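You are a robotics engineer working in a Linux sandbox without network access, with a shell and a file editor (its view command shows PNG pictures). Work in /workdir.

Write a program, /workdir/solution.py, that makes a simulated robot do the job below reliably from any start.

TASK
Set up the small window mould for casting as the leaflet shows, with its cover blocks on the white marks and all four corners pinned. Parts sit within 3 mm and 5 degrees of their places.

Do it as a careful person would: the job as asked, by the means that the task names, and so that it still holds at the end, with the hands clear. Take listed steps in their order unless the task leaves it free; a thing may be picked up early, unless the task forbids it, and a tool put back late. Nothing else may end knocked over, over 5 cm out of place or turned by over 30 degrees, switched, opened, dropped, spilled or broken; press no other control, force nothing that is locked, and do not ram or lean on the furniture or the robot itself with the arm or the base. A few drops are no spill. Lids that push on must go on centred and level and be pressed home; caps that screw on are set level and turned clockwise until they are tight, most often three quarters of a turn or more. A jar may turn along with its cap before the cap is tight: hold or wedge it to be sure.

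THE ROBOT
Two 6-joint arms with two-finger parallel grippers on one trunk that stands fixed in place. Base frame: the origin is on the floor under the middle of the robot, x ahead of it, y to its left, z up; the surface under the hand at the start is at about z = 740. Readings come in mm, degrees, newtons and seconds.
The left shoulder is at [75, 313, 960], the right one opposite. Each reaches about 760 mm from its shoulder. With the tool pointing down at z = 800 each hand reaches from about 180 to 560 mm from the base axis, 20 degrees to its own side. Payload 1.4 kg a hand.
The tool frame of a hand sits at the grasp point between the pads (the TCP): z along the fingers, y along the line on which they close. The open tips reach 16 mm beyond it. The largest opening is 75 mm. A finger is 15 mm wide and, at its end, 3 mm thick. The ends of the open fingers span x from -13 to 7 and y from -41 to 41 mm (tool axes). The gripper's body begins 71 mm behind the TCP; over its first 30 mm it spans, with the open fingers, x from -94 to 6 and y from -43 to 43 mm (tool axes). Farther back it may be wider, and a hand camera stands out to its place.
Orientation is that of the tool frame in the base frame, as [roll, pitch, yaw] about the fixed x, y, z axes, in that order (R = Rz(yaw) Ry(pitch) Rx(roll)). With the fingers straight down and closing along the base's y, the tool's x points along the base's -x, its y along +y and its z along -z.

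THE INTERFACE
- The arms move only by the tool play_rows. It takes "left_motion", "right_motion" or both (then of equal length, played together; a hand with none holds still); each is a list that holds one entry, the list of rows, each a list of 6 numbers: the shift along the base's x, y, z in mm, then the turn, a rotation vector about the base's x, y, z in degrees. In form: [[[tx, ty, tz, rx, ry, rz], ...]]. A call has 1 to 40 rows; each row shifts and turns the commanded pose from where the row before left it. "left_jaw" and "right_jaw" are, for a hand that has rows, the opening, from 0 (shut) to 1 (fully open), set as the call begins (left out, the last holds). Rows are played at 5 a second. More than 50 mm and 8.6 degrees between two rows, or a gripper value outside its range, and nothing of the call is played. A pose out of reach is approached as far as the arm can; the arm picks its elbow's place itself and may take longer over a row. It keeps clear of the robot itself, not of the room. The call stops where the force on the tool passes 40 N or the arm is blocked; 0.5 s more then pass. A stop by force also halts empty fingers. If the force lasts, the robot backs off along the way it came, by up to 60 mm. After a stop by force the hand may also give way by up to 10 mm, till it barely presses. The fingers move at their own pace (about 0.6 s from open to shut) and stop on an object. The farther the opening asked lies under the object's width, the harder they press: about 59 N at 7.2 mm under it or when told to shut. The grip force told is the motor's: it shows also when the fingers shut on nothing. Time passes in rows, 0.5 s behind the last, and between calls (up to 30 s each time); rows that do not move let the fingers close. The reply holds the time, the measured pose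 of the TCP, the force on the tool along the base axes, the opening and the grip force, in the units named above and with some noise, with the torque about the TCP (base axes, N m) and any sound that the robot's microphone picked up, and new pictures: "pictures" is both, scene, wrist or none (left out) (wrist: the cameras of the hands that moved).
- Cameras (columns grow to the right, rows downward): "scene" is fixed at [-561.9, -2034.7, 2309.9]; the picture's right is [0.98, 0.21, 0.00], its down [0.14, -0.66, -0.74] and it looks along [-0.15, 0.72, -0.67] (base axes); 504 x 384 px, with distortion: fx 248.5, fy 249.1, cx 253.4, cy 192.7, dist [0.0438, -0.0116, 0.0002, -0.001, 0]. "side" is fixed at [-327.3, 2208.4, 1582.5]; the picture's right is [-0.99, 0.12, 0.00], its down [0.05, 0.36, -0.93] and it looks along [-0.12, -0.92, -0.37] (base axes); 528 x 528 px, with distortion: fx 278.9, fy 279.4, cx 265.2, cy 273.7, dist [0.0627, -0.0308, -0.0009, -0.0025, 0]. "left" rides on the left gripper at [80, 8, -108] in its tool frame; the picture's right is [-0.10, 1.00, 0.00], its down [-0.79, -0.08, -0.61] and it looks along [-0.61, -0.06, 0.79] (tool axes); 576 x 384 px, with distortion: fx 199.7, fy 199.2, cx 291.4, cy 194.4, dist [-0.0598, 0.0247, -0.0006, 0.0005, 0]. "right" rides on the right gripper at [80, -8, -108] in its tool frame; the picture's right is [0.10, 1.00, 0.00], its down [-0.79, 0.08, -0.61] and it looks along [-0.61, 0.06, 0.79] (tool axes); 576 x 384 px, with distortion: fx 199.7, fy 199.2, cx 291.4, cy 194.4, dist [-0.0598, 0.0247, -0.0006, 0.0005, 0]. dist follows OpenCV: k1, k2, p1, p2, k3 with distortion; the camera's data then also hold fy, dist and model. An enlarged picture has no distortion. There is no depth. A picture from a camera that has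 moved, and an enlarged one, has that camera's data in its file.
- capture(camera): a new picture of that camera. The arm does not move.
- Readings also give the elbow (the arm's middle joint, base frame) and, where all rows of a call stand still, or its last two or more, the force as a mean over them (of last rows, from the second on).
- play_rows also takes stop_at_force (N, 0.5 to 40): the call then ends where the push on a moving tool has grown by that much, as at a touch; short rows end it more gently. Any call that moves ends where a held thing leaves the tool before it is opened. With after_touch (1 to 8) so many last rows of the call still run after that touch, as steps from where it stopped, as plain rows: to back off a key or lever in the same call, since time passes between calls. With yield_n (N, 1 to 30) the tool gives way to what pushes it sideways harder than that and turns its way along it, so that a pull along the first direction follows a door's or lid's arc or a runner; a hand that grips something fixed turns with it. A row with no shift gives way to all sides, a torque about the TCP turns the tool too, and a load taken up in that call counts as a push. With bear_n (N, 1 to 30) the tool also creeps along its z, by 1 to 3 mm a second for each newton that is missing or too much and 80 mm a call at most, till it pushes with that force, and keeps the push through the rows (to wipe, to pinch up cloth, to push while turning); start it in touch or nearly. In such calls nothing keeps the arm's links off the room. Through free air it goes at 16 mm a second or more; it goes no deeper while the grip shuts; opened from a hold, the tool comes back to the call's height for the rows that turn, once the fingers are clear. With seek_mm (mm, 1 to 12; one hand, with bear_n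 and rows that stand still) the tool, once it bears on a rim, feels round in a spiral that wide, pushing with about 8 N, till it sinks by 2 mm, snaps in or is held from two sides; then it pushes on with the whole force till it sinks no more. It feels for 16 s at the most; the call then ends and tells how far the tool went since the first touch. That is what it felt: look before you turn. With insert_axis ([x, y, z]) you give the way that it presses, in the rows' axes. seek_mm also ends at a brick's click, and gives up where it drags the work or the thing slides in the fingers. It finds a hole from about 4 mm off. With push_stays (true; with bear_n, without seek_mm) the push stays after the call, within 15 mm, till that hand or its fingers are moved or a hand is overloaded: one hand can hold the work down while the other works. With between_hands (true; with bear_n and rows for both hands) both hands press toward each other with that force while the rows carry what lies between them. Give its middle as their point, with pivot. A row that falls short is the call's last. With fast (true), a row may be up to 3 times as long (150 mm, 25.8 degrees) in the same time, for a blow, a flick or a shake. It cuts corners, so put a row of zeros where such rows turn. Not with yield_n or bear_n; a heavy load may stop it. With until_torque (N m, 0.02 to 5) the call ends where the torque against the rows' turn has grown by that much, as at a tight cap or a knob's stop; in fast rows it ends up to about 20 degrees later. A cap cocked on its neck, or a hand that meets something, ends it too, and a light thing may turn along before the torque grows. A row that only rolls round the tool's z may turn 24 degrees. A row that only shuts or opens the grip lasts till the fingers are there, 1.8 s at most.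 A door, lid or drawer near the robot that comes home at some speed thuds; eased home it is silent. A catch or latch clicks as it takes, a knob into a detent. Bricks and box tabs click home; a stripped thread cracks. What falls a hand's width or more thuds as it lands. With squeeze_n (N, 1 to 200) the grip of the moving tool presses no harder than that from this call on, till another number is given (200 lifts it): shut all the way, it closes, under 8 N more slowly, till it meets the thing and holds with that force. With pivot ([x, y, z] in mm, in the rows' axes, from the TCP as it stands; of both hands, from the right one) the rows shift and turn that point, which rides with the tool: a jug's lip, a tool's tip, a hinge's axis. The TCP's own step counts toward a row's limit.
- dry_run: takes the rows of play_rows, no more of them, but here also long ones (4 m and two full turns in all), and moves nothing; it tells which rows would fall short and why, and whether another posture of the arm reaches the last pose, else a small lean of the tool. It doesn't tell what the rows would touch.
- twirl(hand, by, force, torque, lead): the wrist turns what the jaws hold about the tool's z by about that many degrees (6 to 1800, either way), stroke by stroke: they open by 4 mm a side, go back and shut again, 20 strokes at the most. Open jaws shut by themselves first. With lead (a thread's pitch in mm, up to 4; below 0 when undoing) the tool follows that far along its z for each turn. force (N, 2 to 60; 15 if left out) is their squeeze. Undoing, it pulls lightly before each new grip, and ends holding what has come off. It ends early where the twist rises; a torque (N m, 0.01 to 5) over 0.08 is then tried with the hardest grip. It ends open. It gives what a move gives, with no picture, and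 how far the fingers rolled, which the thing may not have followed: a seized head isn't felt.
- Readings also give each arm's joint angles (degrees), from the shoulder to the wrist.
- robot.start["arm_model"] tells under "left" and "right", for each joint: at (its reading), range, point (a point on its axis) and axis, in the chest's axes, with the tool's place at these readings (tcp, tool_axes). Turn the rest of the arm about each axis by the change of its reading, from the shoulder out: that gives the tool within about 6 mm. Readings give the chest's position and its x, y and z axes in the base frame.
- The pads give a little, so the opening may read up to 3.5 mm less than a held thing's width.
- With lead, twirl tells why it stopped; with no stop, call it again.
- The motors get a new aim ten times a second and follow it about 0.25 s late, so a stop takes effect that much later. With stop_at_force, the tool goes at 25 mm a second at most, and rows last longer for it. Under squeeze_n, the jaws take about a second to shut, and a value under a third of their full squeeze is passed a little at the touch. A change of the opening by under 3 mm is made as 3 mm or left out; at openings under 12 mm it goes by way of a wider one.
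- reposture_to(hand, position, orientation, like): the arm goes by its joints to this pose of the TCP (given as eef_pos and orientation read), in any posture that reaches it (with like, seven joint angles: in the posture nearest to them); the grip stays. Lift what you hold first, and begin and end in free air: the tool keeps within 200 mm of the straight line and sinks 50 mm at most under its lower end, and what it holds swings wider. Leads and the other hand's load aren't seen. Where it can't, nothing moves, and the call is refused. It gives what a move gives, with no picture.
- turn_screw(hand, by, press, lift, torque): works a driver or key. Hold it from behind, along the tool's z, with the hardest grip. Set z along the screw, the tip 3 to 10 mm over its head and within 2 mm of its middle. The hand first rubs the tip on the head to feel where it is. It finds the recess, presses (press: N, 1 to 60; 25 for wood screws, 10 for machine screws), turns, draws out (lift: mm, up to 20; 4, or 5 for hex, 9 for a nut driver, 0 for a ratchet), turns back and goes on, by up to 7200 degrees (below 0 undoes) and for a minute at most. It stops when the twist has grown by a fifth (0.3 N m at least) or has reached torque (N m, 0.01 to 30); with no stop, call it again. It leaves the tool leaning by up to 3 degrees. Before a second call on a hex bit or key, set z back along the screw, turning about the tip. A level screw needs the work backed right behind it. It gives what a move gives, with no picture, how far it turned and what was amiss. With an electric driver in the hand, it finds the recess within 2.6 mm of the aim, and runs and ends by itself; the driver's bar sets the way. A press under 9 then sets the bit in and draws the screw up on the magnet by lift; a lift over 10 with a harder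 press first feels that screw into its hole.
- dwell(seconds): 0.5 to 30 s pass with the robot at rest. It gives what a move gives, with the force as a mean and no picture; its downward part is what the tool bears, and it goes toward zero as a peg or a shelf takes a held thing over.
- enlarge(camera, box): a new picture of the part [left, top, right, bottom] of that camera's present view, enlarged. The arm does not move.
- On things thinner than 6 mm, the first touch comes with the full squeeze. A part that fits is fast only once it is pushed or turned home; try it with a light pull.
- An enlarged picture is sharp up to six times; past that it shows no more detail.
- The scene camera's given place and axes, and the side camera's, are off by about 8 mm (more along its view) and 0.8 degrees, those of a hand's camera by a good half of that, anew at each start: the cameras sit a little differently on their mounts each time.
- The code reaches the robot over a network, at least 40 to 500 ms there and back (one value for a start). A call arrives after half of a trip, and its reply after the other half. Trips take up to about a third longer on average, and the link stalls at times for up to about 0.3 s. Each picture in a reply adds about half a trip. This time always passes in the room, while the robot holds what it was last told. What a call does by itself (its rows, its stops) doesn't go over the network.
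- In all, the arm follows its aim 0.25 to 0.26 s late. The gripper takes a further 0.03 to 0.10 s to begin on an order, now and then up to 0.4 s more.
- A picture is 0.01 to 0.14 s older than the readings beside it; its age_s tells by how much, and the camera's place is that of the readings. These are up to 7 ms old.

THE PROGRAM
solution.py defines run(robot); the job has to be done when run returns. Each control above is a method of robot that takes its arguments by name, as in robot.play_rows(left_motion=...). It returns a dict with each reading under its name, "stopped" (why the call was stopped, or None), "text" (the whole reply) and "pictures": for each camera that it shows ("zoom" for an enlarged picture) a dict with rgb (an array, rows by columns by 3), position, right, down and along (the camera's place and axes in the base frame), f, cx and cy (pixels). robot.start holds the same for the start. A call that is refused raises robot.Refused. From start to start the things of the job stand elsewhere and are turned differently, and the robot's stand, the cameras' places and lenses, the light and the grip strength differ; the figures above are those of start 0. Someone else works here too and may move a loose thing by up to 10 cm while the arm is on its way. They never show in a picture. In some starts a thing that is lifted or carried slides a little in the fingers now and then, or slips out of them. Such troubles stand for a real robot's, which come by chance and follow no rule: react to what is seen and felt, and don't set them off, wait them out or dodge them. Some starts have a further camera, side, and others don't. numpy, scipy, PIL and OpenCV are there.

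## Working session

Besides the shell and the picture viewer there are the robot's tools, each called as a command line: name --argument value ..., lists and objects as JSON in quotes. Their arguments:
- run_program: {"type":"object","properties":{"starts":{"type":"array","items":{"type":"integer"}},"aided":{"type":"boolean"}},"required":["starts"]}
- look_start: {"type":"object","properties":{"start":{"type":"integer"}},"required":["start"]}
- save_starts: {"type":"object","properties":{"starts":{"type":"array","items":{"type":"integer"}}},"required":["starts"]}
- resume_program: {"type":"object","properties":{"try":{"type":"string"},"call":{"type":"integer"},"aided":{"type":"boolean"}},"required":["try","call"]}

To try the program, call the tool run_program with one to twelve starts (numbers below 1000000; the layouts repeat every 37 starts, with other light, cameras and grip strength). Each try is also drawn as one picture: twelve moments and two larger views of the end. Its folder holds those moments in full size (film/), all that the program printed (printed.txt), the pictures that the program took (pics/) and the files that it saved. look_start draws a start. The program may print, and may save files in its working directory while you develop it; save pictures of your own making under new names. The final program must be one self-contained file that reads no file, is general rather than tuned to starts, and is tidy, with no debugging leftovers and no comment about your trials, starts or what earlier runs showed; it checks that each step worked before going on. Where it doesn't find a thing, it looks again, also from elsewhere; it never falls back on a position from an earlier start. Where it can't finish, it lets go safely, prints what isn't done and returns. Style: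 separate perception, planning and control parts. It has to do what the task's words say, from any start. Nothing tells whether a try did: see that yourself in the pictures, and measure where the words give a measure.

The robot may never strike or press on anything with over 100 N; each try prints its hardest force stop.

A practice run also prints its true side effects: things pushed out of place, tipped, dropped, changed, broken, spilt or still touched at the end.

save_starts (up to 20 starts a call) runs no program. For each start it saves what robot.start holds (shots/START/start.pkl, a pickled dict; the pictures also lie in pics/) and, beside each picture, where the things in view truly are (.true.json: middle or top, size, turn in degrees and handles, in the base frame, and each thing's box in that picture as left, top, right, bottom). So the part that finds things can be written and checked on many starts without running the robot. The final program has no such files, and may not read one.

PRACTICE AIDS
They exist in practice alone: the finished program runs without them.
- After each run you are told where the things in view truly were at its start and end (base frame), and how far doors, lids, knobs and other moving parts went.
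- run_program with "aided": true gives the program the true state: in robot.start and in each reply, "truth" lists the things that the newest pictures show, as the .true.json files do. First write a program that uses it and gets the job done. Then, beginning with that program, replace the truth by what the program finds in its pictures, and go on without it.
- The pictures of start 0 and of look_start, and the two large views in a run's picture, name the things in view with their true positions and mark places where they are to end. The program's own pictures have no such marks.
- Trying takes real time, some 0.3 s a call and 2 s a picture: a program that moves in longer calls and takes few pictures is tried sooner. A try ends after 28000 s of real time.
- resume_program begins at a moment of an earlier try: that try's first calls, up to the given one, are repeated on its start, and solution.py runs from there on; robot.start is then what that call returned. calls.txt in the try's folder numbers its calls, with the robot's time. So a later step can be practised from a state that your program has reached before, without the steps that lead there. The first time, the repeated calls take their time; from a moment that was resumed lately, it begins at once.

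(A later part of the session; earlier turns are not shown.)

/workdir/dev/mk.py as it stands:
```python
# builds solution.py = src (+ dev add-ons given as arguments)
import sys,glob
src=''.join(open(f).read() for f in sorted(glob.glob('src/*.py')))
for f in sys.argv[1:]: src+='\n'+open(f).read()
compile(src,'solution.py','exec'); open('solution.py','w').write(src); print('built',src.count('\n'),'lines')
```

```bash
cd /workdir && wc -l src/*.py && ls runs | tail -5 && export OMP_NUM_THREADS=1 && python dev/mk.py dev/hooks.py && wc -l solution.py
```

```text
   103 src/a_geometry.py
   115 src/b_shape.py
   158 src/c_parts.py
   218 src/d_arm.py
   190 src/e_edges.py
   279 src/f_shots.py
   227 src/g_chart.py
   155 src/h_room.py
   311 src/i_plan.py
   180 src/j_control.py
   260 src/k_scout.py
   387 src/l_job.py
  2583 total
039_start1
040_start1
041_start1
042_start1
043_start5
built 2713 lines
2713 solution.py
```

```bash
cd /workdir && cat src/l_job.py
```

```text
# ============================================================================ the job: moving the parts

def is_slanting(tool):
    """Whether the hand's camera looks so flatly along the bench that it can't tell how far away a thing is."""
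    return tool[2, 2] * 0.8 - tool[2, 0] * 0.6 > -0.4


def turn_towards(direction):
    return rot('z', np.degrees(np.arctan2(direction[1], direction[0])))


class Worker(Scout):
    """Carries out Moves, and measures by sight before, during and after each."""

    def __init__(self, robot):
        super().__init__(robot)
        self.move = None

    def inspect(self, hand, thing):
        """Looks closely at a thing; at both ends of a long one, to learn where it lies along its length and which way round."""
        self.take_turn(hand)
        kind = thing.kind
        for _ in range(3):
            before, axes = thing.centre, rot('z', yaw_of(thing.pose))
            cov = spread_of((15 if kind.shape.endless else 3, 3, 0.3, 0.3, 0.3, 6 if kind.small else 2), axes)
            cov = self.sight(self.look_at(hand, thing), thing, cov, None if kind.small else rival_poses(thing, (0, -12, 12, -25, 25)))
            if doubt(cov) < 4 and norm(thing.centre - before) < 8:
                return

    def widest_jaw(self, hand, thing, tool, width):
        """The widest useful opening with which the fingers come to and go from this pose."""
        room, near = self.room(hand, thing), np.array([tool @ shift(z=-lead) for lead in (0, LEAD / 2, LEAD)])
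        gaps = {jaw: room.gaps(near, hand_balls(jaw)).min() for jaw in width + JAW_PLAY + np.array([0, 4, 9])}
        return max(jaw for jaw, gap in gaps.items() if gap > min(gaps[width + JAW_PLAY], 5) - 0.5)

    def approach(self, move, ready):
        """Takes the hand to the pose `ready`, measures the thing from there and returns the tool's pose on it."""
        hand, thing = move.hand, move.thing
        self.go(hand, hand.joints(hand.within_reach(ready)))
        hand.settle(ready, tries=1)
        shot = self.look(hand, thing.features if thing.kind.small else ())
        if thing.kind.small:
            cov = spread_of((0.8 if is_slanting(ready) else 3, 3, 0.3, 0.3, 0.3, 8), turn_towards(thing.centre - shot.camera[:3, 3]))
        else:
            cov = spread_of((1, 3, 0.3, 0.3, 0.3, 1), rot('z', yaw_of(thing.pose)))
        self.sight(shot, thing, cov)
        hand.believe(shot.camera)
        return thing.pose @ move.grasp.tool

    def pick(self, move):
        hand, thing, grasp = move.hand, move.thing, move.grasp
        jaw = self.widest_jaw(hand, thing, move.start @ grasp.tool, grasp.width)
        hand.set_jaw(jaw)
        tool = self.approach(move, move.start @ grasp.tool @ shift(z=-LEAD))
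        hand.settle(tool @ shift(z=-0.7 * LEAD), tolerance=1.5, tries=2)
        hand.glide(way(tool @ shift(z=-0.7 * LEAD), tool))
        rise = entry_of(thing) + HOVER
        if not hand.close_on(thing, grasp):
            self.let_go(hand, jaw)
            raise Missing(thing)
        if self.other(hand).held:
            return self.take_over(hand, tool)
        lift = np.array([tool] * 3 + list(way(tool, shift(z=rise) @ tool)))
        hand.glide(lift, hand.weight * np.maximum(1 - np.arange(1, len(lift) + 1) / 4, 0), rest=4)

    def take_over(self, hand, tool):
        """Shifts the weight of what both hands hold to this one, and takes the other away."""
        giver = self.other(hand)
        last, shares = giver.tool, np.linspace(0, hand.weight, 5)
        hand.glide(np.array([tool] * 5), shares[::-1], rest=3)
        giver.glide(np.array([last] * 5), shares, rest=3)
        self.let_go(giver, giver.opening + 2 * JAW_PLAY)
        self.park(giver)

    def sight_held(self, shot, hand, cov, starts=None):
        """Measures what the hand holds, which may have slid or turned between the pads. Returns None if that fails."""
        thing = hand.held
        with contextlib.suppress(Missing):
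            return self.sight(shot, thing, cov, starts, least=0.75)
        with contextlib.suppress(Missing):
            return self.sight(shot, thing, 2 * cov, slipped_poses(thing, hand.tool) if thing.kind.small else starts, least=0.58)

    def size_up(self, hand, slack):
        """Measures how the held thing sits in the fingers, with the other camera too if the hand's own is not enough.

        slack scales how far it may have slid.
        """
        thing, other = hand.held, self.other(hand)
        shot = self.look(hand, thing.features if thing.kind.small else ())
        if thing.kind.shape.endless:
            return
        A, camera_cov, shot.cov = adjoint(shift(*-thing.centre) @ shot.camera), shot.cov, np.zeros((6, 6))
        prior = slack ** 2 * spread_of((1.3, 0.6, 1.6, 1, 2, 1) if thing.kind.small else (4, 1, 3, 1.5, 4, 1.5), hand.tool[:3, :3])
        own = self.sight_held(shot, hand, prior)
        cov = (prior if own is None else own) + A @ camera_cov @ A.T
        if doubt(cov) > 0.9 + 0.5 * thing.kind.small or slack > 1.5 or norm(step(hand.tool @ hand.grip, thing.pose)) > 6:
            hand.grip = inv(hand.tool) @ thing.pose
            shot, cov = self.look_at(other, thing, cov, (300, 430), 70), 1.5 * cov + spread_of([0.5 * slack] * 6)
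            others = self.sight_held(shot, hand, cov, rival_poses(thing, (0, -8, 8), turned=False))
            self.park(other)
            if others is None and own is None:
                raise Trouble(f'a {thing.kind.name} sits wrongly in the fingers')
        hand.grip = inv(hand.tool) @ thing.pose

    def arrive(self, hand, pose):
        self.go(hand, hand.joints(hand.within_reach(pose)))
        if norm(hand.settle(pose, tolerance=1.5, tries=2)[:3]) > 16:
            hand.adrift = True
            raise Trouble(f'something holds up the {hand.side} hand')

    def lookout(self, hand, hover):
        """A tool pose, if possible `hover` itself, from which nothing hides a small held thing from the hand's camera."""
        back, kind = -hover[:3, 2], hand.held.kind
        poses = np.array([hover] + [moved(hover, unit(heading) * length) for length in (20, 40, 65) for heading in (Z, Z + back, back)])
        free = hand.reaches(poses, 3) & (self.room(hand).gaps(poses, self.balls(hand)) > 8)
        for pose in [hover, *poses[free]] if kind.small else ():
            eye, points = carry(pose, hand.model.seat[:3, 3]), carry(pose @ hand.grip, kind.outline)
            if not any(t.kind.shape.hides(carry(inv(t.pose), eye), carry(inv(t.pose), points), 3).any()
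                       for t in self.things if t is not hand.held):
                return pose
        return hover

    def tools_for(self, hand, poses):
        """The tool poses that take the held thing through these poses, ending higher if the fingers would touch down first."""
        tools, room, balls = poses @ inv(hand.grip), self.room(hand), hand_balls(hand.opening)
        for rise in np.arange(0, 15 if hand.held.kind is PIN else 5):
            ends = np.array([tools[0], shift(z=rise) @ tools[-1]])
            if room.gaps(ends, balls).min() > -0.5 and hand.reaches(ends).all():
                return np.array([*tools[:-1], ends[1]])
        raise Trouble(f'a {hand.held.kind.name} has slid too far in the fingers')

    def put(self, move):
        """Sets the held thing down. A part that has to be pressed home is let go only once it is seated."""
        hand, thing, kind = move.hand, move.thing, move.thing.kind
        poses, press = way_in(move, self.things), kind.press if move.goal is not None else min(kind.press, 1)
        for attempt in range(4):
            hover = lookout = poses[0] @ inv(hand.grip)
            if move.goal is not None:
                lookout = self.lookout(hand, hover)
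                self.arrive(hand, lookout)
                self.size_up(hand, 1 + 0.6 * attempt)
            tools = poses @ inv(hand.grip) if move.goal is None else self.tools_for(hand, poses)
            if move.goal is None or lookout is not hover:
                self.arrive(hand, tools[0])
                self.look(hand)
            hand.settle(tools[0], tries=3)
            seated = self.thread(hand, tools[-1], poses[-1]) if kind is PIN and move.goal is not None else self.lower(hand, tools, press)
            if seated or move.goal is None or (attempt and not press):
                break
            hand.glide(way(hand.tool, tools[0]), rest=4)
        else:
            raise Trouble(f'a {kind.name} does not go into its place')
        thing.pose = poses[-1]
        self.let_go(hand, self.widest_jaw(hand, thing, tools[-1], move.grasp.width))

    def thread(self, hand, last, seated):
        """Dips the point of a held pin lightly into its hole and, if it went in, presses it on to the tool pose `last`.

        Tells whether the pin is then about as deep as its pose `seated`.
        """
        above, dipped = (shift(z=PIN.entry + height) @ seated @ inv(hand.grip) for height in (5, -12))
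        hand.settle(above, tolerance=0.8, tries=3)
        hand.glide(way(above, dipped, pace=1.5), rest=7)
        if hand.tool[2, 3] > dipped[2, 3] + 7:
            return False
        home = any(self.lower(hand, np.array([hand.tool, last]), press) for press in (PIN.press, 2.5 * PIN.press))
        return home or hand.tool[2, 3] < last[2, 3] + 7

    def lower(self, hand, tools, press):
        """Takes the held thing down through the tool poses. Tells whether it got there."""
        if not press:
            hand.glide(way(*tools[:-1], shift(z=1) @ tools[-1]), rest=3)
            bias = hand.bias
            seated = hand.settle(shift(z=1) @ tools[-1], tries=4)[2] > -2.5
            hand.bias = hand.bias if seated else bias
            return seated
        hand.glide(way(*tools, pace=2), rest=6)
        hand.glide(np.array([tools[-1]] * 6), np.linspace(0, hand.weight + press, 6))
        seated = hand.tools(hand.q, hand.weight + press)[2, 3] < tools[-1][2, 3] + 2.5
        hand.glide(np.array([tools[-1]] * 4), np.linspace(hand.weight + press, hand.weight * seated, 4), rest=3)
        return seated

    def leeway(self, hand, poses):
        """For each pose, how far the hand's controller is from halting it before the trunk; very negative out of reach."""
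        gaps, reached = np.full(len(poses), -99.0), hand.reaches(poses)
        gaps[reached] = body_gaps(hand.side, hand.joints(poses)[reached], hand_balls(hand.opening), 10)
        return gaps

    def let_go(self, hand, jaw):
        hand.held = None
        hand.set_jaw(jaw)
        tool, back = hand.tool, -hand.tool[:3, 2]
        ways = [way(tool, moved(tool, LEAD * heading), pace=3.5) for heading in (back, unit(Z + back), Z)]
        poses = max(ways, key=lambda poses: min(self.leeway(hand, poses[-1:])[0], 0))
        hand.glide(poses, rest=4, dither=np.linspace(0.3, 1.2, len(poses)))

    def check(self, hand, thing, rise, close_by=False):
        """Measures a thing where it should rest; it may stand higher by about `rise`."""
        cov = spread_of((2.5, 2.5, rise, 0.7, 0.7, 5) if thing.kind.small else (2.5, 2.5, rise, rise / 2, rise / 2, 0.7))
        if thing.kind.small and close_by:
            with contextlib.suppress(Missing):
                cov = self.sight(self.look(hand, thing.features), thing, cov, least=0.7)
        for _ in range(2):
            if doubt(cov) > 0.9:
                cov = self.sight(self.look_at(hand, thing, cov), thing, cov, least=0.6 if thing.kind.small else 0.45)

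    def carry_out(self, move):
        thing = move.thing
        self.take_turn(move.hand)
        thing.pose, thing.goal, self.move = move.start, None, move
        self.pick(move)
        if move.onward:
            self.go(move.hand, move.hand.joints(move.end @ inv(move.hand.grip)))
            move.hand.settle(move.end @ inv(move.hand.grip), tolerance=1.5, tries=3)
            self.size_up(move.hand, 1)
            move = move.onward
            self.pick(move._replace(start=thing.pose))
            self.move = move._replace(start=move.end)
        self.put(move)
        if move.grasp.rough and thing.kind.small:
            self.identify(thing)
        else:
            self.check(move.hand, thing, 1.5 if move.entry and not thing.kind.shape.endless else 0.3, close_by=True)


class Job(Worker):
    """Builds up the mould in the leaflet's order, and sets right what goes wrong on the way."""

    MOST_SETBACKS = 18

    def __init__(self, robot):
        super().__init__(robot)
        self.planner, self.lost, self.doubtful = Planner(self), [], []
        self.setbacks = collections.Counter()

    def due_kind(self):
        return next((kind for kind in STEPS if self.open_goals(kind)), None)

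    def lose(self, thing):
        if thing in self.things and not any(hand.held is thing for hand in self.hands):
            self.things.remove(thing)
            self.lost.append(thing)
            self.phantoms.append(thing)

    def doubt_around(self, place, reach):
        """Notes the loosely seated parts that something at this place may have shifted."""
        self.doubtful += [t for t in self.things if t.goal is not None and not t.kind.press and t not in self.doubtful
                          and norm(carry(t.pose, t.kind.outline)[:, :2] - place[:2], axis=1).min() < reach]

    def judge(self, thing, goal, strict):
        """Books the thing as in its place if it is near enough, else as bound for it."""
        distance, angle = thing.misfit(goal)
        good = distance < (2.0 if strict else 2.7) and angle < (3.0 if strict else 4.2)
        if thing.kind is PIN:
            good = distance < 5 and angle < 8 and thing.pose[2, 3] < goal[2, 3] + (2.5 if strict else 3.5)
        thing.goal, thing.bound_for = goal if good else None, goal
        return good

    def back_off(self, hand):
        """Takes a hand that was stopped a little way into the open, and takes up its position anew."""
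        balls, tool, room = self.balls(hand), hand.tool, self.room(hand)
        ways = [way(tool, shift(*25 * heading) @ tool) for heading in (Z, -tool[:3, 2], unit(Z + X), unit(Z - X), unit(Z + Y), unit(Z - Y), X)]
        luck = self.rng.uniform(0, 1 + 4 * hand.halts, len(ways))
        merits = [np.minimum(room.gaps(poses, balls, cap=10), self.leeway(hand, poses)).mean() for poses in ways] + luck
        hand.halts += 1
        hand.glide(ways[np.argmax(merits)], rest=3)
        hand.resync()

    def free_hands(self):
        """Brings both hands, empty, into free air. What a hand still holds is set down, best where it came from."""
        for hand in self.hands:
            if hand.held and not hand.still_holds():
                thing, hand.held = hand.held, None
                self.lose(thing)
                self.doubt_around(thing.centre, thing.kind.radius + 60)
            if hand.adrift:
                self.doubt_around(hand.tool[:3, 3], 60)
                self.back_off(hand)
        for hand in sorted((hand for hand in self.hands if hand.held), key=lambda hand: hand is self.move.hand):
            if self.other(hand).held:
                self.let_go(hand, hand.opening + 2 * JAW_PLAY)
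                continue
            self.take_turn(hand)
            origin, self.move = self.move.start, self.move._replace(start=None)
            move = self.planner.retreat(hand, self.move.grasp.width, origin)
            if move is None:
                raise Trouble(f'there is no place for the {hand.held.kind.name} in the {hand.side} hand')
            self.put(move)
            self.identify(move.thing)

    def book_finds(self):
        """Books the loose parts of the due kind that turn out to be in an open place."""
        kind = self.due_kind()
        for thing in (thing for thing in self.all_of(kind) if thing.goal is None):
            goal = min(self.open_goals(kind), key=lambda goal: thing.misfit(goal)[0])
            if thing.misfit(goal)[0] < 5 and thing.bound_for is None:
                self.judge(thing, goal, strict=True)

    def review(self):
        """Looks for what is lost, and again at what may have shifted."""
        while self.lost:
            self.search_near(self.lost.pop())
            self.book_finds()
        while self.doubtful:
            thing = self.doubtful.pop()
            if thing.goal is not None and thing in self.things:
                hand = self.nearest_hands(thing.centre)[0]
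                self.take_turn(hand)
                self.check(hand, thing, 0.3)
                self.judge(thing, thing.goal, strict=False)

    def advance(self, kind):
        """Makes one move towards filling the goals of this kind."""
        loose = [thing for thing in self.all_of(kind) if thing.goal is None]
        if not loose:
            self.setbacks[kind] += 3
            if not self.recover(self.survey({}, True), kind):
                self.phantoms.clear()
            return self.book_finds()
        move = self.planner.next_move(kind)
        if move and (not move.thing.kind.small or is_slanting(move.start @ move.grasp.tool)):
            self.inspect(move.hand, move.thing)
            move = self.planner.next_move(kind, move.thing)
        if move is None:
            self.setbacks[kind] += 2
            for thing in loose:
                self.lose(thing)
            raise Trouble(f'no {kind.name} can be taken to its place')
        self.carry_out(move)
        if move.goal is not None and not self.judge(move.thing, move.goal, strict=self.setbacks[kind] < 2):
            raise Trouble(f'a {kind.name} is off its place')
        if move.thing.kind is ROD:
            self.doubt_around(move.thing.centre, 100)

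    def work(self):
        """Goes on until all is done or one step has had too many setbacks."""
        for _ in range(120):
            try:
                self.free_hands()
                self.review()
                self.move = None
                if self.due_kind() is None:
                    return
                self.advance(self.due_kind())
            except Trouble as trouble:
                print(trouble)
                self.setbacks[self.due_kind()] += 1
                if isinstance(trouble, Missing):
                    self.lose(trouble.thing)
                if self.move:
                    self.planner.shunned.append(self.move)
            if self.setbacks[self.due_kind()] > self.MOST_SETBACKS:
                return

    def leave(self):
        """Lets go of what is still held, as low as it can be put, and takes the hands clear."""
        with contextlib.suppress(Trouble):
            self.free_hands()
        for hand in self.hands:
            with contextlib.suppress(Trouble):
                if hand.held:
                    self.lower(hand, np.array([hand.tool, shift(z=TABLE - carry(hand.held.pose, hand.held.kind.outline)[:, 2].min()) @ hand.tool]), 1)
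                    self.let_go(hand, hand.opening + 2 * JAW_PLAY)
        for hand in self.hands:
            with contextlib.suppress(Trouble):
                self.park(hand)


def finish(job):
    job.work()
    job.leave()
    for kind in STEPS:
        if job.open_goals(kind):
            print(f'Not done: {len(job.open_goals(kind))} of {len(kind.goals)} x {kind.name}')


def run(robot):
    job = Job(robot)
    try:
        job.start_up()
    except Trouble as trouble:
        print(f'Not done: nothing is set up, as {trouble}')
        job.leave()
    else:
        finish(job)
```

run_program --starts '[1,5,11,15,16,19,29,32]' --aided true

```text
start 1: the program ran to its end; ended at 1796 s after 589 calls; force stops 1, the hardest at 40 N; side effects: none; picture: runs/044_start1/film.png
truly, at the start (base frame, mm): cover block middle [678.0, -461.0, 748.0], turned -5.0 degrees; cover block middle [683.0, -297.0, 748.0], turned 129.0 degrees; cover block middle [349.0, -489.0, 748.0], turned 24.0 degrees; cover block middle [539.0, -485.0, 748.0], turned -106.0 degrees; short grille bar middle [458.0, -226.0, 762.0], turned 7.0 degrees; short grille bar middle [462.0, -264.0, 762.0], turned 7.0 degrees; short grille bar middle [467.0, -302.0, 762.0], turned 7.0 degrees; short grille bar middle [471.0, -339.0, 762.0], turned 7.0 degrees; ribbed rod middle [476.0, -377.0, 759.0], turned 7.0 degrees; ribbed rod middle [481.0, -415.0, 759.0], turned 7.0 degrees; core frame middle [695.0, -17.0, 749.0], turned -100.0 degrees; long mould wall middle [486.0, 350.0, 765.0], turned -3.0 degrees; long mould wall middle [494.0, 476.0, 765.0], turned 176.0 degrees; short mould wall middle [417.0, 220.0, 767.0], turned 1.0 degrees; short mould wall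 middle [434.0, 287.0, 767.0], turned -2.0 degrees; corner pin middle [618.0, 241.0, 767.0], turned -163.0 degrees
truly, at the end (base frame, mm): cover block middle [337.0, -100.0, 753.0], turned 90.0 degrees; cover block middle [338.0, 100.0, 753.0], turned -90.0 degrees; cover block middle [522.0, 100.0, 753.0], turned 90.0 degrees; cover block middle [523.0, -99.0, 753.0], turned -90.0 degrees; short grille bar middle [431.0, 67.0, 770.0], turned 0.0 degrees; short grille bar middle [429.0, 22.0, 770.0], turned 0.0 degrees; short grille bar middle [430.0, -66.0, 770.0], turned 0.0 degrees; short grille bar middle [432.0, -22.0, 770.0], turned 0.0 degrees; ribbed rod middle [337.0, -1.0, 758.0], turned 90.0 degrees; ribbed rod middle [523.0, 0.0, 758.0], turned 90.0 degrees; core frame middle [695.0, -17.0, 749.0], turned -100.0 degrees; long mould wall middle [486.0, 350.0, 765.0], turned -3.0 degrees; long mould wall middle [494.0, 476.0, 765.0], turned 176.0 degrees; short mould wall middle [417.0, 220.0, 767.0], turned 1.0 degrees; short mould wall middle [434.0, 287.0, 767.0], turned -2.0 degrees; corner pin middle [618.0, 241.0, 767.0], turned -163.0 degrees
EXC RuntimeError('dev limit') ['run:2706', 'run:2583', 'finish:2568', 'work:2538']
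calls 589 t 1795.1 cpu 213 placed 10
wall {'reposture_to': 1, 'nreposture_to': 3, 'play_rows': 708, 'nplay_rows': 387, 'play_rowsP': 125, 'nplay_rowsP': 121, 'enlarge': 51, 'nenlarge': 78}

start 5: the program ran to its end; ended at 950 s after 279 calls; force stops 0; side effects: none; picture: runs/044_start5/film.png
truly, at the start (base frame, mm): cover block middle [576.0, -174.0, 748.0], turned -133.0 degrees; cover block middle [773.0, -132.0, 748.0], turned -149.0 degrees; cover block middle [520.0, -175.0, 748.0], turned 90.0 degrees; cover block middle [573.0, -77.0, 748.0], turned 122.0 degrees; short grille bar middle [364.0, -125.0, 762.0], turned -6.0 degrees; short grille bar middle [359.0, -162.0, 762.0], turned -6.0 degrees; short grille bar middle [355.0, -200.0, 762.0], turned -6.0 degrees; short grille bar middle [351.0, -238.0, 762.0], turned -6.0 degrees; ribbed rod middle [346.0, -276.0, 759.0], turned -6.0 degrees; ribbed rod middle [342.0, -314.0, 759.0], turned -6.0 degrees; core frame middle [638.0, 94.0, 749.0], turned -84.0 degrees; long mould wall middle [487.0, 460.0, 765.0], turned 5.0 degrees; long mould wall middle [395.0, 519.0, 765.0], turned 0.0 degrees; short mould wall middle [375.0, 327.0, 767.0], turned 0.0 degrees; short mould wall middle [376.0, 396.0, 767.0], turned -1.0 degrees; corner pin middle [361.0, 598.0, 749.0], turned 165.0 degrees
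truly, at the end (base frame, mm): cover block middle [399.0, 72.0, 753.0], turned 174.0 degrees; cover block middle [773.0, -132.0, 748.0], turned -149.0 degrees; cover block middle [473.0, 200.0, 753.0], turned 90.0 degrees; cover block middle [472.0, 0.0, 753.0], turned 90.0 degrees; short grille bar middle [364.0, -125.0, 762.0], turned -6.0 degrees; short grille bar middle [359.0, -162.0, 762.0], turned -6.0 degrees; short grille bar middle [355.0, -200.0, 762.0], turned -6.0 degrees; short grille bar middle [351.0, -238.0, 762.0], turned -6.0 degrees; ribbed rod middle [346.0, -276.0, 759.0], turned -6.0 degrees; ribbed rod middle [342.0, -314.0, 759.0], turned -6.0 degrees; core frame middle [638.0, 94.0, 749.0], turned -84.0 degrees; long mould wall middle [487.0, 460.0, 765.0], turned 5.0 degrees; long mould wall middle [395.0, 519.0, 765.0], turned 0.0 degrees; short mould wall middle [375.0, 327.0, 767.0], turned 0.0 degrees; short mould wall middle [376.0, 396.0, 767.0], turned -1.0 degrees; corner pin middle [617.0, 255.0, 749.0], turned 70.0 degrees
EXC RuntimeError('dev limit') ['run:2706', 'run:2583', 'finish:2568', 'work:2538']
calls 279 t 949.4 cpu 172 placed 2
wall {'reposture_to': 1, 'nreposture_to': 3, 'play_rows': 264, 'nplay_rows': 166, 'play_rowsP': 85, 'nplay_rowsP': 93, 'enlarge': 8, 'nenlarge': 17}

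start 11: the program ran to its end; ended at 3189 s after 1038 calls; force stops 0; side effects: none; picture: runs/044_start11/film.png
truly, at the start (base frame, mm): cover block middle [512.0, -462.0, 748.0], turned -163.0 degrees; cover block middle [726.0, -104.0, 748.0], turned -27.0 degrees; cover block middle [539.0, -365.0, 748.0], turned 12.0 degrees; cover block middle [641.0, -50.0, 748.0], turned -151.0 degrees; short grille bar middle [311.0, -163.0, 762.0], turned 9.0 degrees; short grille bar middle [317.0, -201.0, 762.0], turned 9.0 degrees; short grille bar middle [323.0, -238.0, 762.0], turned 9.0 degrees; short grille bar middle [329.0, -276.0, 762.0], turned 9.0 degrees; ribbed rod middle [336.0, -313.0, 759.0], turned 9.0 degrees; ribbed rod middle [342.0, -351.0, 759.0], turned 9.0 degrees; core frame middle [635.0, 100.0, 749.0], turned -90.0 degrees; long mould wall middle [401.0, 461.0, 765.0], turned 0.0 degrees; long mould wall middle [395.0, 518.0, 765.0], turned 0.0 degrees; short mould wall middle [356.0, 320.0, 767.0], turned 3.0 degrees; short mould wall middle [340.0, 405.0, 767.0], turned 0.0 degrees; corner pin middle [562.0, 273.0, 749.0], turned 128.0 degrees
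truly, at the end (base frame, mm): short grille bar middle [379.0, 33.0, 770.0], turned 0.0 degrees; short grille bar middle [379.0, 121.0, 770.0], turned 0.0 degrees; short grille bar middle [379.0, 167.0, 770.0], turned 0.0 degrees; short grille bar middle [380.0, 77.0, 770.0], turned 0.0 degrees; ribbed rod middle [474.0, 99.0, 758.0], turned 90.0 degrees; core frame middle [380.0, 99.0, 786.0], turned -90.0 degrees; long mould wall middle [254.0, 100.0, 770.0], turned 90.0 degrees; long mould wall middle [506.0, 100.0, 770.0], turned -90.0 degrees; short mould wall middle [380.0, -64.0, 772.0], turned -180.0 degrees; short mould wall middle [380.0, 263.0, 772.0], turned 0.0 degrees; corner pin middle [252.0, 264.0, 791.0], turned 97.0 degrees; corner pin middle [507.0, -65.0, 791.0], turned -16.0 degrees; corner pin middle [508.0, 264.0, 791.0], turned 50.0 degrees; bar rest middle [326.0, -257.0, 751.0], turned -81.0 degrees
STATE 1037 cpu 300
calls 1038 t 3188.6 cpu 298 placed 19
wall {'reposture_to': 1, 'nreposture_to': 2, 'play_rows': 1291, 'nplay_rows': 697, 'play_rowsP': 190, 'nplay_rowsP': 196, 'enlarge': 80, 'nenlarge': 143}

start 15: the program ran to its end; ended at 3142 s after 1026 calls; force stops 1, the hardest at 40 N; side effects: none; picture: runs/044_start15/film.png
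truly, at the start (base frame, mm): cover block middle [590.0, -358.0, 748.0], turned 36.0 degrees; cover block middle [665.0, -143.0, 748.0], turned -67.0 degrees; cover block middle [746.0, -129.0, 748.0], turned 93.0 degrees; cover block middle [720.0, -242.0, 748.0], turned 18.0 degrees; short grille bar middle [412.0, -159.0, 762.0], turned -8.0 degrees; short grille bar middle [406.0, -197.0, 762.0], turned -8.0 degrees; short grille bar middle [401.0, -234.0, 762.0], turned -8.0 degrees; short grille bar middle [396.0, -272.0, 762.0], turned -8.0 degrees; ribbed rod middle [390.0, -309.0, 759.0], turned -8.0 degrees; ribbed rod middle [385.0, -347.0, 759.0], turned -8.0 degrees; core frame middle [703.0, 76.0, 749.0], turned -90.0 degrees; long mould wall middle [493.0, 452.0, 765.0], turned 1.0 degrees; long mould wall middle [445.0, 559.0, 765.0], turned -3.0 degrees; short mould wall middle [394.0, 332.0, 767.0], turned -7.0 degrees; short mould wall middle [408.0, 396.0, 767.0], turned -1.0 degrees; corner pin middle [772.0, 396.0, 749.0], turned -97.0 degrees
truly, at the end (base frame, mm): short grille bar middle [429.0, 166.0, 770.0], turned 0.0 degrees; short grille bar middle [431.0, 35.0, 770.0], turned 0.0 degrees; short grille bar middle [429.0, 77.0, 770.0], turned 0.0 degrees; short grille bar middle [429.0, 122.0, 770.0], turned 0.0 degrees; ribbed rod middle [339.0, 101.0, 758.0], turned 90.0 degrees; core frame middle [430.0, 100.0, 786.0], turned -90.0 degrees; long mould wall middle [557.0, 101.0, 770.0], turned -90.0 degrees; long mould wall middle [304.0, 99.0, 770.0], turned 90.0 degrees; short mould wall middle [430.0, -63.0, 772.0], turned -180.0 degrees; short mould wall middle [431.0, 263.0, 772.0], turned 0.0 degrees; corner pin middle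 [779.0, 403.0, 749.0], turned -115.0 degrees; corner pin middle [780.0, 245.0, 749.0], turned -177.0 degrees; pin block middle [636.0, 365.0, 757.0], turned -90.0 degrees; leaflet middle [905.0, 155.0, 873.0], turned -90.0 degrees; mould pallet middle [430.0, 100.0, 764.0], turned -90.0 degrees; bar rest middle [398.0, -253.0, 751.0], turned -98.0 degrees
EXC RuntimeError('dev limit') ['run:2706', 'run:2583', 'finish:2568', 'work:2538']
calls 1026 t 3141.8 cpu 366 placed 17
wall {'reposture_to': 1, 'nreposture_to': 3, 'play_rows': 1295, 'nplay_rows': 674, 'play_rowsP': 200, 'nplay_rowsP': 210, 'enlarge': 74, 'nenlarge': 139}

start 16: the program ran to its end; ended at 1134 s after 342 calls; force stops 1, the hardest at 40 N; side effects: none; picture: runs/044_start16/film.png
truly, at the start (base frame, mm): cover block middle [531.0, -364.0, 748.0], turned 101.0 degrees; cover block middle [697.0, -343.0, 748.0], turned 91.0 degrees; cover block middle [652.0, -360.0, 748.0], turned 23.0 degrees; short grille bar middle [435.0, -123.0, 762.0], turned 4.0 degrees; short grille bar middle [437.0, -160.0, 762.0], turned 4.0 degrees; short grille bar middle [440.0, -198.0, 762.0], turned 4.0 degrees; short grille bar middle [442.0, -236.0, 762.0], turned 4.0 degrees; ribbed rod middle [445.0, -274.0, 759.0], turned 4.0 degrees; ribbed rod middle [447.0, -312.0, 759.0], turned 4.0 degrees; core frame middle [745.0, 32.0, 749.0], turned -94.0 degrees; long mould wall middle [495.0, 458.0, 765.0], turned 0.0 degrees; long mould wall middle [529.0, 635.0, 765.0], turned 178.0 degrees; short mould wall middle [439.0, 322.0, 767.0], turned -1.0 degrees; short mould wall middle [440.0, 534.0, 767.0], turned -4.0 degrees; corner pin middle [808.0, 257.0, 749.0], turned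 -52.0 degrees; corner pin middle [737.0, 285.0, 749.0], turned 70.0 degrees
truly, at the end (base frame, mm): cover block middle [572.0, 199.0, 753.0], turned 90.0 degrees; cover block middle [794.0, -147.0, 748.0], turned -70.0 degrees; short grille bar middle [435.0, -123.0, 762.0], turned 4.0 degrees; short grille bar middle [437.0, -160.0, 762.0], turned 4.0 degrees; short grille bar middle [440.0, -198.0, 762.0], turned 4.0 degrees; short grille bar middle [442.0, -236.0, 762.0], turned 4.0 degrees; core frame middle [745.0, 32.0, 749.0], turned -94.0 degrees; long mould wall middle [495.0, 458.0, 765.0], turned 0.0 degrees; long mould wall middle [529.0, 635.0, 765.0], turned 178.0 degrees; short mould wall middle [439.0, 322.0, 767.0], turned -1.0 degrees; short mould wall middle [440.0, 534.0, 767.0], turned -4.0 degrees; corner pin middle [808.0, 257.0, 749.0], turned -52.0 degrees; bar rest middle [441.0, -217.0, 751.0], turned -86.0 degrees; mould pallet middle [480.0, 100.0, 764.0], turned -90.0 degrees; cast ventilator middle [930.0, -350.0, 765.0], turned -94.0 degrees; leaflet middle [967.0, 129.0, 873.0], turned -89.0 degrees
EXC RuntimeError('dev limit') ['run:2706', 'run:2583', 'finish:2568', 'work:2538']
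calls 342 t 1134.0 cpu 244 placed 3
wall {'reposture_to': 2, 'nreposture_to': 3, 'play_rows': 354, 'nplay_rows': 205, 'play_rowsP': 96, 'nplay_rowsP': 98, 'enlarge': 20, 'nenlarge': 36}

start 19: the program ran to its end; ended at 3114 s after 949 calls; force stops 0; side effects: none; picture: runs/044_start19/film.png
truly, at the start (base frame, mm): cover block middle [516.0, -423.0, 748.0], turned 2.0 degrees; cover block middle [357.0, -372.0, 748.0], turned -59.0 degrees; cover block middle [680.0, -167.0, 748.0], turned 15.0 degrees; cover block middle [558.0, -141.0, 748.0], turned -37.0 degrees; short grille bar middle [397.0, -125.0, 762.0], turned 2.0 degrees; short grille bar middle [399.0, -163.0, 762.0], turned 2.0 degrees; short grille bar middle [401.0, -201.0, 762.0], turned 2.0 degrees; short grille bar middle [402.0, -239.0, 762.0], turned 2.0 degrees; ribbed rod middle [404.0, -277.0, 759.0], turned 2.0 degrees; ribbed rod middle [406.0, -315.0, 759.0], turned 2.0 degrees; core frame middle [685.0, 100.0, 749.0], turned -90.0 degrees; long mould wall middle [421.0, 455.0, 765.0], turned -1.0 degrees; long mould wall middle [472.0, 618.0, 765.0], turned -178.0 degrees; short mould wall middle [400.0, 334.0, 767.0], turned -1.0 degrees; short mould wall middle [403.0, 389.0, 767.0], turned -3.0 degrees; corner pin middle [658.0, 264.0, 749.0], turned 160.0 degrees
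truly, at the end (base frame, mm): cover block middle [338.0, 199.0, 753.0], turned 90.0 degrees; cover block middle [523.0, 199.0, 753.0], turned -90.0 degrees; cover block middle [337.0, 0.0, 753.0], turned 90.0 degrees; cover block middle [524.0, 2.0, 753.0], turned -90.0 degrees; short grille bar middle [429.0, 34.0, 770.0], turned 0.0 degrees; short grille bar middle [430.0, 167.0, 770.0], turned 0.0 degrees; short grille bar middle [430.0, 122.0, 770.0], turned 0.0 degrees; short grille bar middle [430.0, 78.0, 770.0], turned 0.0 degrees; ribbed rod middle [338.0, 101.0, 758.0], turned 90.0 degrees; ribbed rod middle [524.0, 99.0, 758.0], turned -90.0 degrees; core frame middle [430.0, 100.0, 786.0], turned -90.0 degrees; long mould wall middle [556.0, 101.0, 770.0], turned -90.0 degrees; long mould wall middle [303.0, 100.0, 770.0], turned 90.0 degrees; short mould wall middle [430.0, -62.0, 772.0], turned -180.0 degrees; short mould wall middle [429.0, 264.0, 772.0], turned 0.0 degrees; corner pin middle [557.0, 264.0, 791.0], turned 10.0 degrees
EXC RuntimeError('dev limit') ['run:2706', 'run:2583', 'finish:2568', 'work:2538']
calls 949 t 3113.6 cpu 263 placed 18
wall {'reposture_to': 1, 'nreposture_to': 2, 'play_rows': 1260, 'nplay_rows': 624, 'play_rowsP': 212, 'nplay_rowsP': 205, 'enlarge': 80, 'nenlarge': 118}

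start 29: the program ran to its end; ended at 1550 s after 515 calls; force stops 0; side effects: none; picture: runs/044_start29/film.png
truly, at the start (base frame, mm): cover block middle [668.0, -323.0, 748.0], turned 117.0 degrees; cover block middle [539.0, -279.0, 748.0], turned -25.0 degrees; cover block middle [495.0, -521.0, 748.0], turned 17.0 degrees; cover block middle [624.0, -515.0, 748.0], turned -178.0 degrees; short grille bar middle [318.0, -230.0, 762.0], turned 9.0 degrees; short grille bar middle [324.0, -267.0, 762.0], turned 9.0 degrees; short grille bar middle [330.0, -305.0, 762.0], turned 9.0 degrees; short grille bar middle [337.0, -342.0, 762.0], turned 9.0 degrees; ribbed rod middle [343.0, -380.0, 759.0], turned 9.0 degrees; ribbed rod middle [349.0, -417.0, 759.0], turned 9.0 degrees; core frame middle [708.0, -17.0, 749.0], turned 90.0 degrees; long mould wall middle [427.0, 346.0, 765.0], turned 1.0 degrees; long mould wall middle [411.0, 530.0, 765.0], turned 29.0 degrees; short mould wall middle [396.0, 247.0, 767.0], turned -1.0 degrees; short mould wall middle [420.0, 298.0, 767.0], turned 0.0 degrees; corner pin middle [728.0, 306.0, 749.0], turned -48.0 degrees
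truly, at the end (base frame, mm): cover block middle [522.0, -101.0, 753.0], turned 90.0 degrees; cover block middle [524.0, 101.0, 753.0], turned -90.0 degrees; cover block middle [337.0, 101.0, 753.0], turned -90.0 degrees; short grille bar middle [429.0, 67.0, 770.0], turned 180.0 degrees; short grille bar middle [430.0, 22.0, 770.0], turned 0.0 degrees; short grille bar middle [431.0, -66.0, 770.0], turned 0.0 degrees; short grille bar middle [431.0, -22.0, 770.0], turned 0.0 degrees; ribbed rod middle [337.0, 0.0, 758.0], turned 90.0 degrees; ribbed rod middle [523.0, 0.0, 758.0], turned 90.0 degrees; core frame middle [708.0, -17.0, 749.0], turned 90.0 degrees; long mould wall middle [427.0, 346.0, 765.0], turned 1.0 degrees; long mould wall middle [411.0, 530.0, 765.0], turned 29.0 degrees; short mould wall middle [396.0, 247.0, 767.0], turned -1.0 degrees; short mould wall middle [420.0, 298.0, 767.0], turned 0.0 degrees; corner pin middle [741.0, 203.0, 749.0], turned -168.0 degrees; corner pin middle [640.0, 146.0, 749.0], turned 33.0 degrees
EXC RuntimeError('dev limit') ['run:2706', 'run:2583', 'finish:2568', 'work:2538']
calls 515 t 1549.3 cpu 177 placed 10
wall {'reposture_to': 1, 'nreposture_to': 2, 'play_rows': 605, 'nplay_rows': 322, 'play_rowsP': 119, 'nplay_rowsP': 117, 'enlarge': 47, 'nenlarge': 74}

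start 32: the program ran to its end; ended at 1809 s after 598 calls; force stops 0; side effects: none; picture: runs/044_start32/film.png
truly, at the start (base frame, mm): cover block middle [716.0, -173.0, 748.0], turned -123.0 degrees; cover block middle [430.0, -498.0, 748.0], turned -10.0 degrees; cover block middle [631.0, -521.0, 748.0], turned 142.0 degrees; cover block middle [697.0, -367.0, 748.0], turned -22.0 degrees; short grille bar middle [465.0, -243.0, 762.0], turned -3.0 degrees; short grille bar middle [463.0, -281.0, 762.0], turned -3.0 degrees; short grille bar middle [461.0, -319.0, 762.0], turned -3.0 degrees; short grille bar middle [459.0, -357.0, 762.0], turned -3.0 degrees; ribbed rod middle [457.0, -395.0, 759.0], turned -3.0 degrees; ribbed rod middle [455.0, -433.0, 759.0], turned -3.0 degrees; core frame middle [710.0, 9.0, 749.0], turned -90.0 degrees; long mould wall middle [434.0, 353.0, 765.0], turned 2.0 degrees; long mould wall middle [501.0, 508.0, 765.0], turned -176.0 degrees; short mould wall middle [424.0, 233.0, 767.0], turned 4.0 degrees; short mould wall middle [409.0, 290.0, 767.0], turned 2.0 degrees; corner pin middle [652.0, 343.0, 749.0], turned -115.0 degrees
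truly, at the end (base frame, mm): short grille bar middle [430.0, 22.0, 770.0], turned 0.0 degrees; short grille bar middle [429.0, 66.0, 771.0], turned 0.0 degrees; short grille bar middle [431.0, -22.0, 770.0], turned 0.0 degrees; short grille bar middle [429.0, -66.0, 770.0], turned 0.0 degrees; ribbed rod middle [338.0, 1.0, 758.0], turned 91.0 degrees; core frame middle [710.0, 9.0, 749.0], turned -90.0 degrees; long mould wall middle [434.0, 353.0, 765.0], turned 2.0 degrees; long mould wall middle [501.0, 508.0, 765.0], turned -176.0 degrees; short mould wall middle [424.0, 233.0, 767.0], turned 4.0 degrees; short mould wall middle [409.0, 290.0, 767.0], turned 2.0 degrees; corner pin middle [767.0, 186.0, 749.0], turned 172.0 degrees; corner pin middle [632.0, 161.0, 749.0], turned -171.0 degrees; corner pin middle [716.0, 227.0, 749.0], turned -155.0 degrees; mould pallet middle [430.0, 0.0, 764.0], turned -90.0 degrees; pin block middle [640.0, 265.0, 757.0], turned -90.0 degrees; leaflet middle [914.0, -9.0, 873.0], turned -90.0 degrees
EXC RuntimeError('dev limit') ['run:2706', 'run:2583', 'finish:2568', 'work:2538']
calls 598 t 1808.7 cpu 200 placed 10
wall {'reposture_to': 1, 'nreposture_to': 2, 'play_rows': 735, 'nplay_rows': 388, 'play_rowsP': 132, 'nplay_rowsP': 128, 'enlarge': 50, 'nenlarge': 80}
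```

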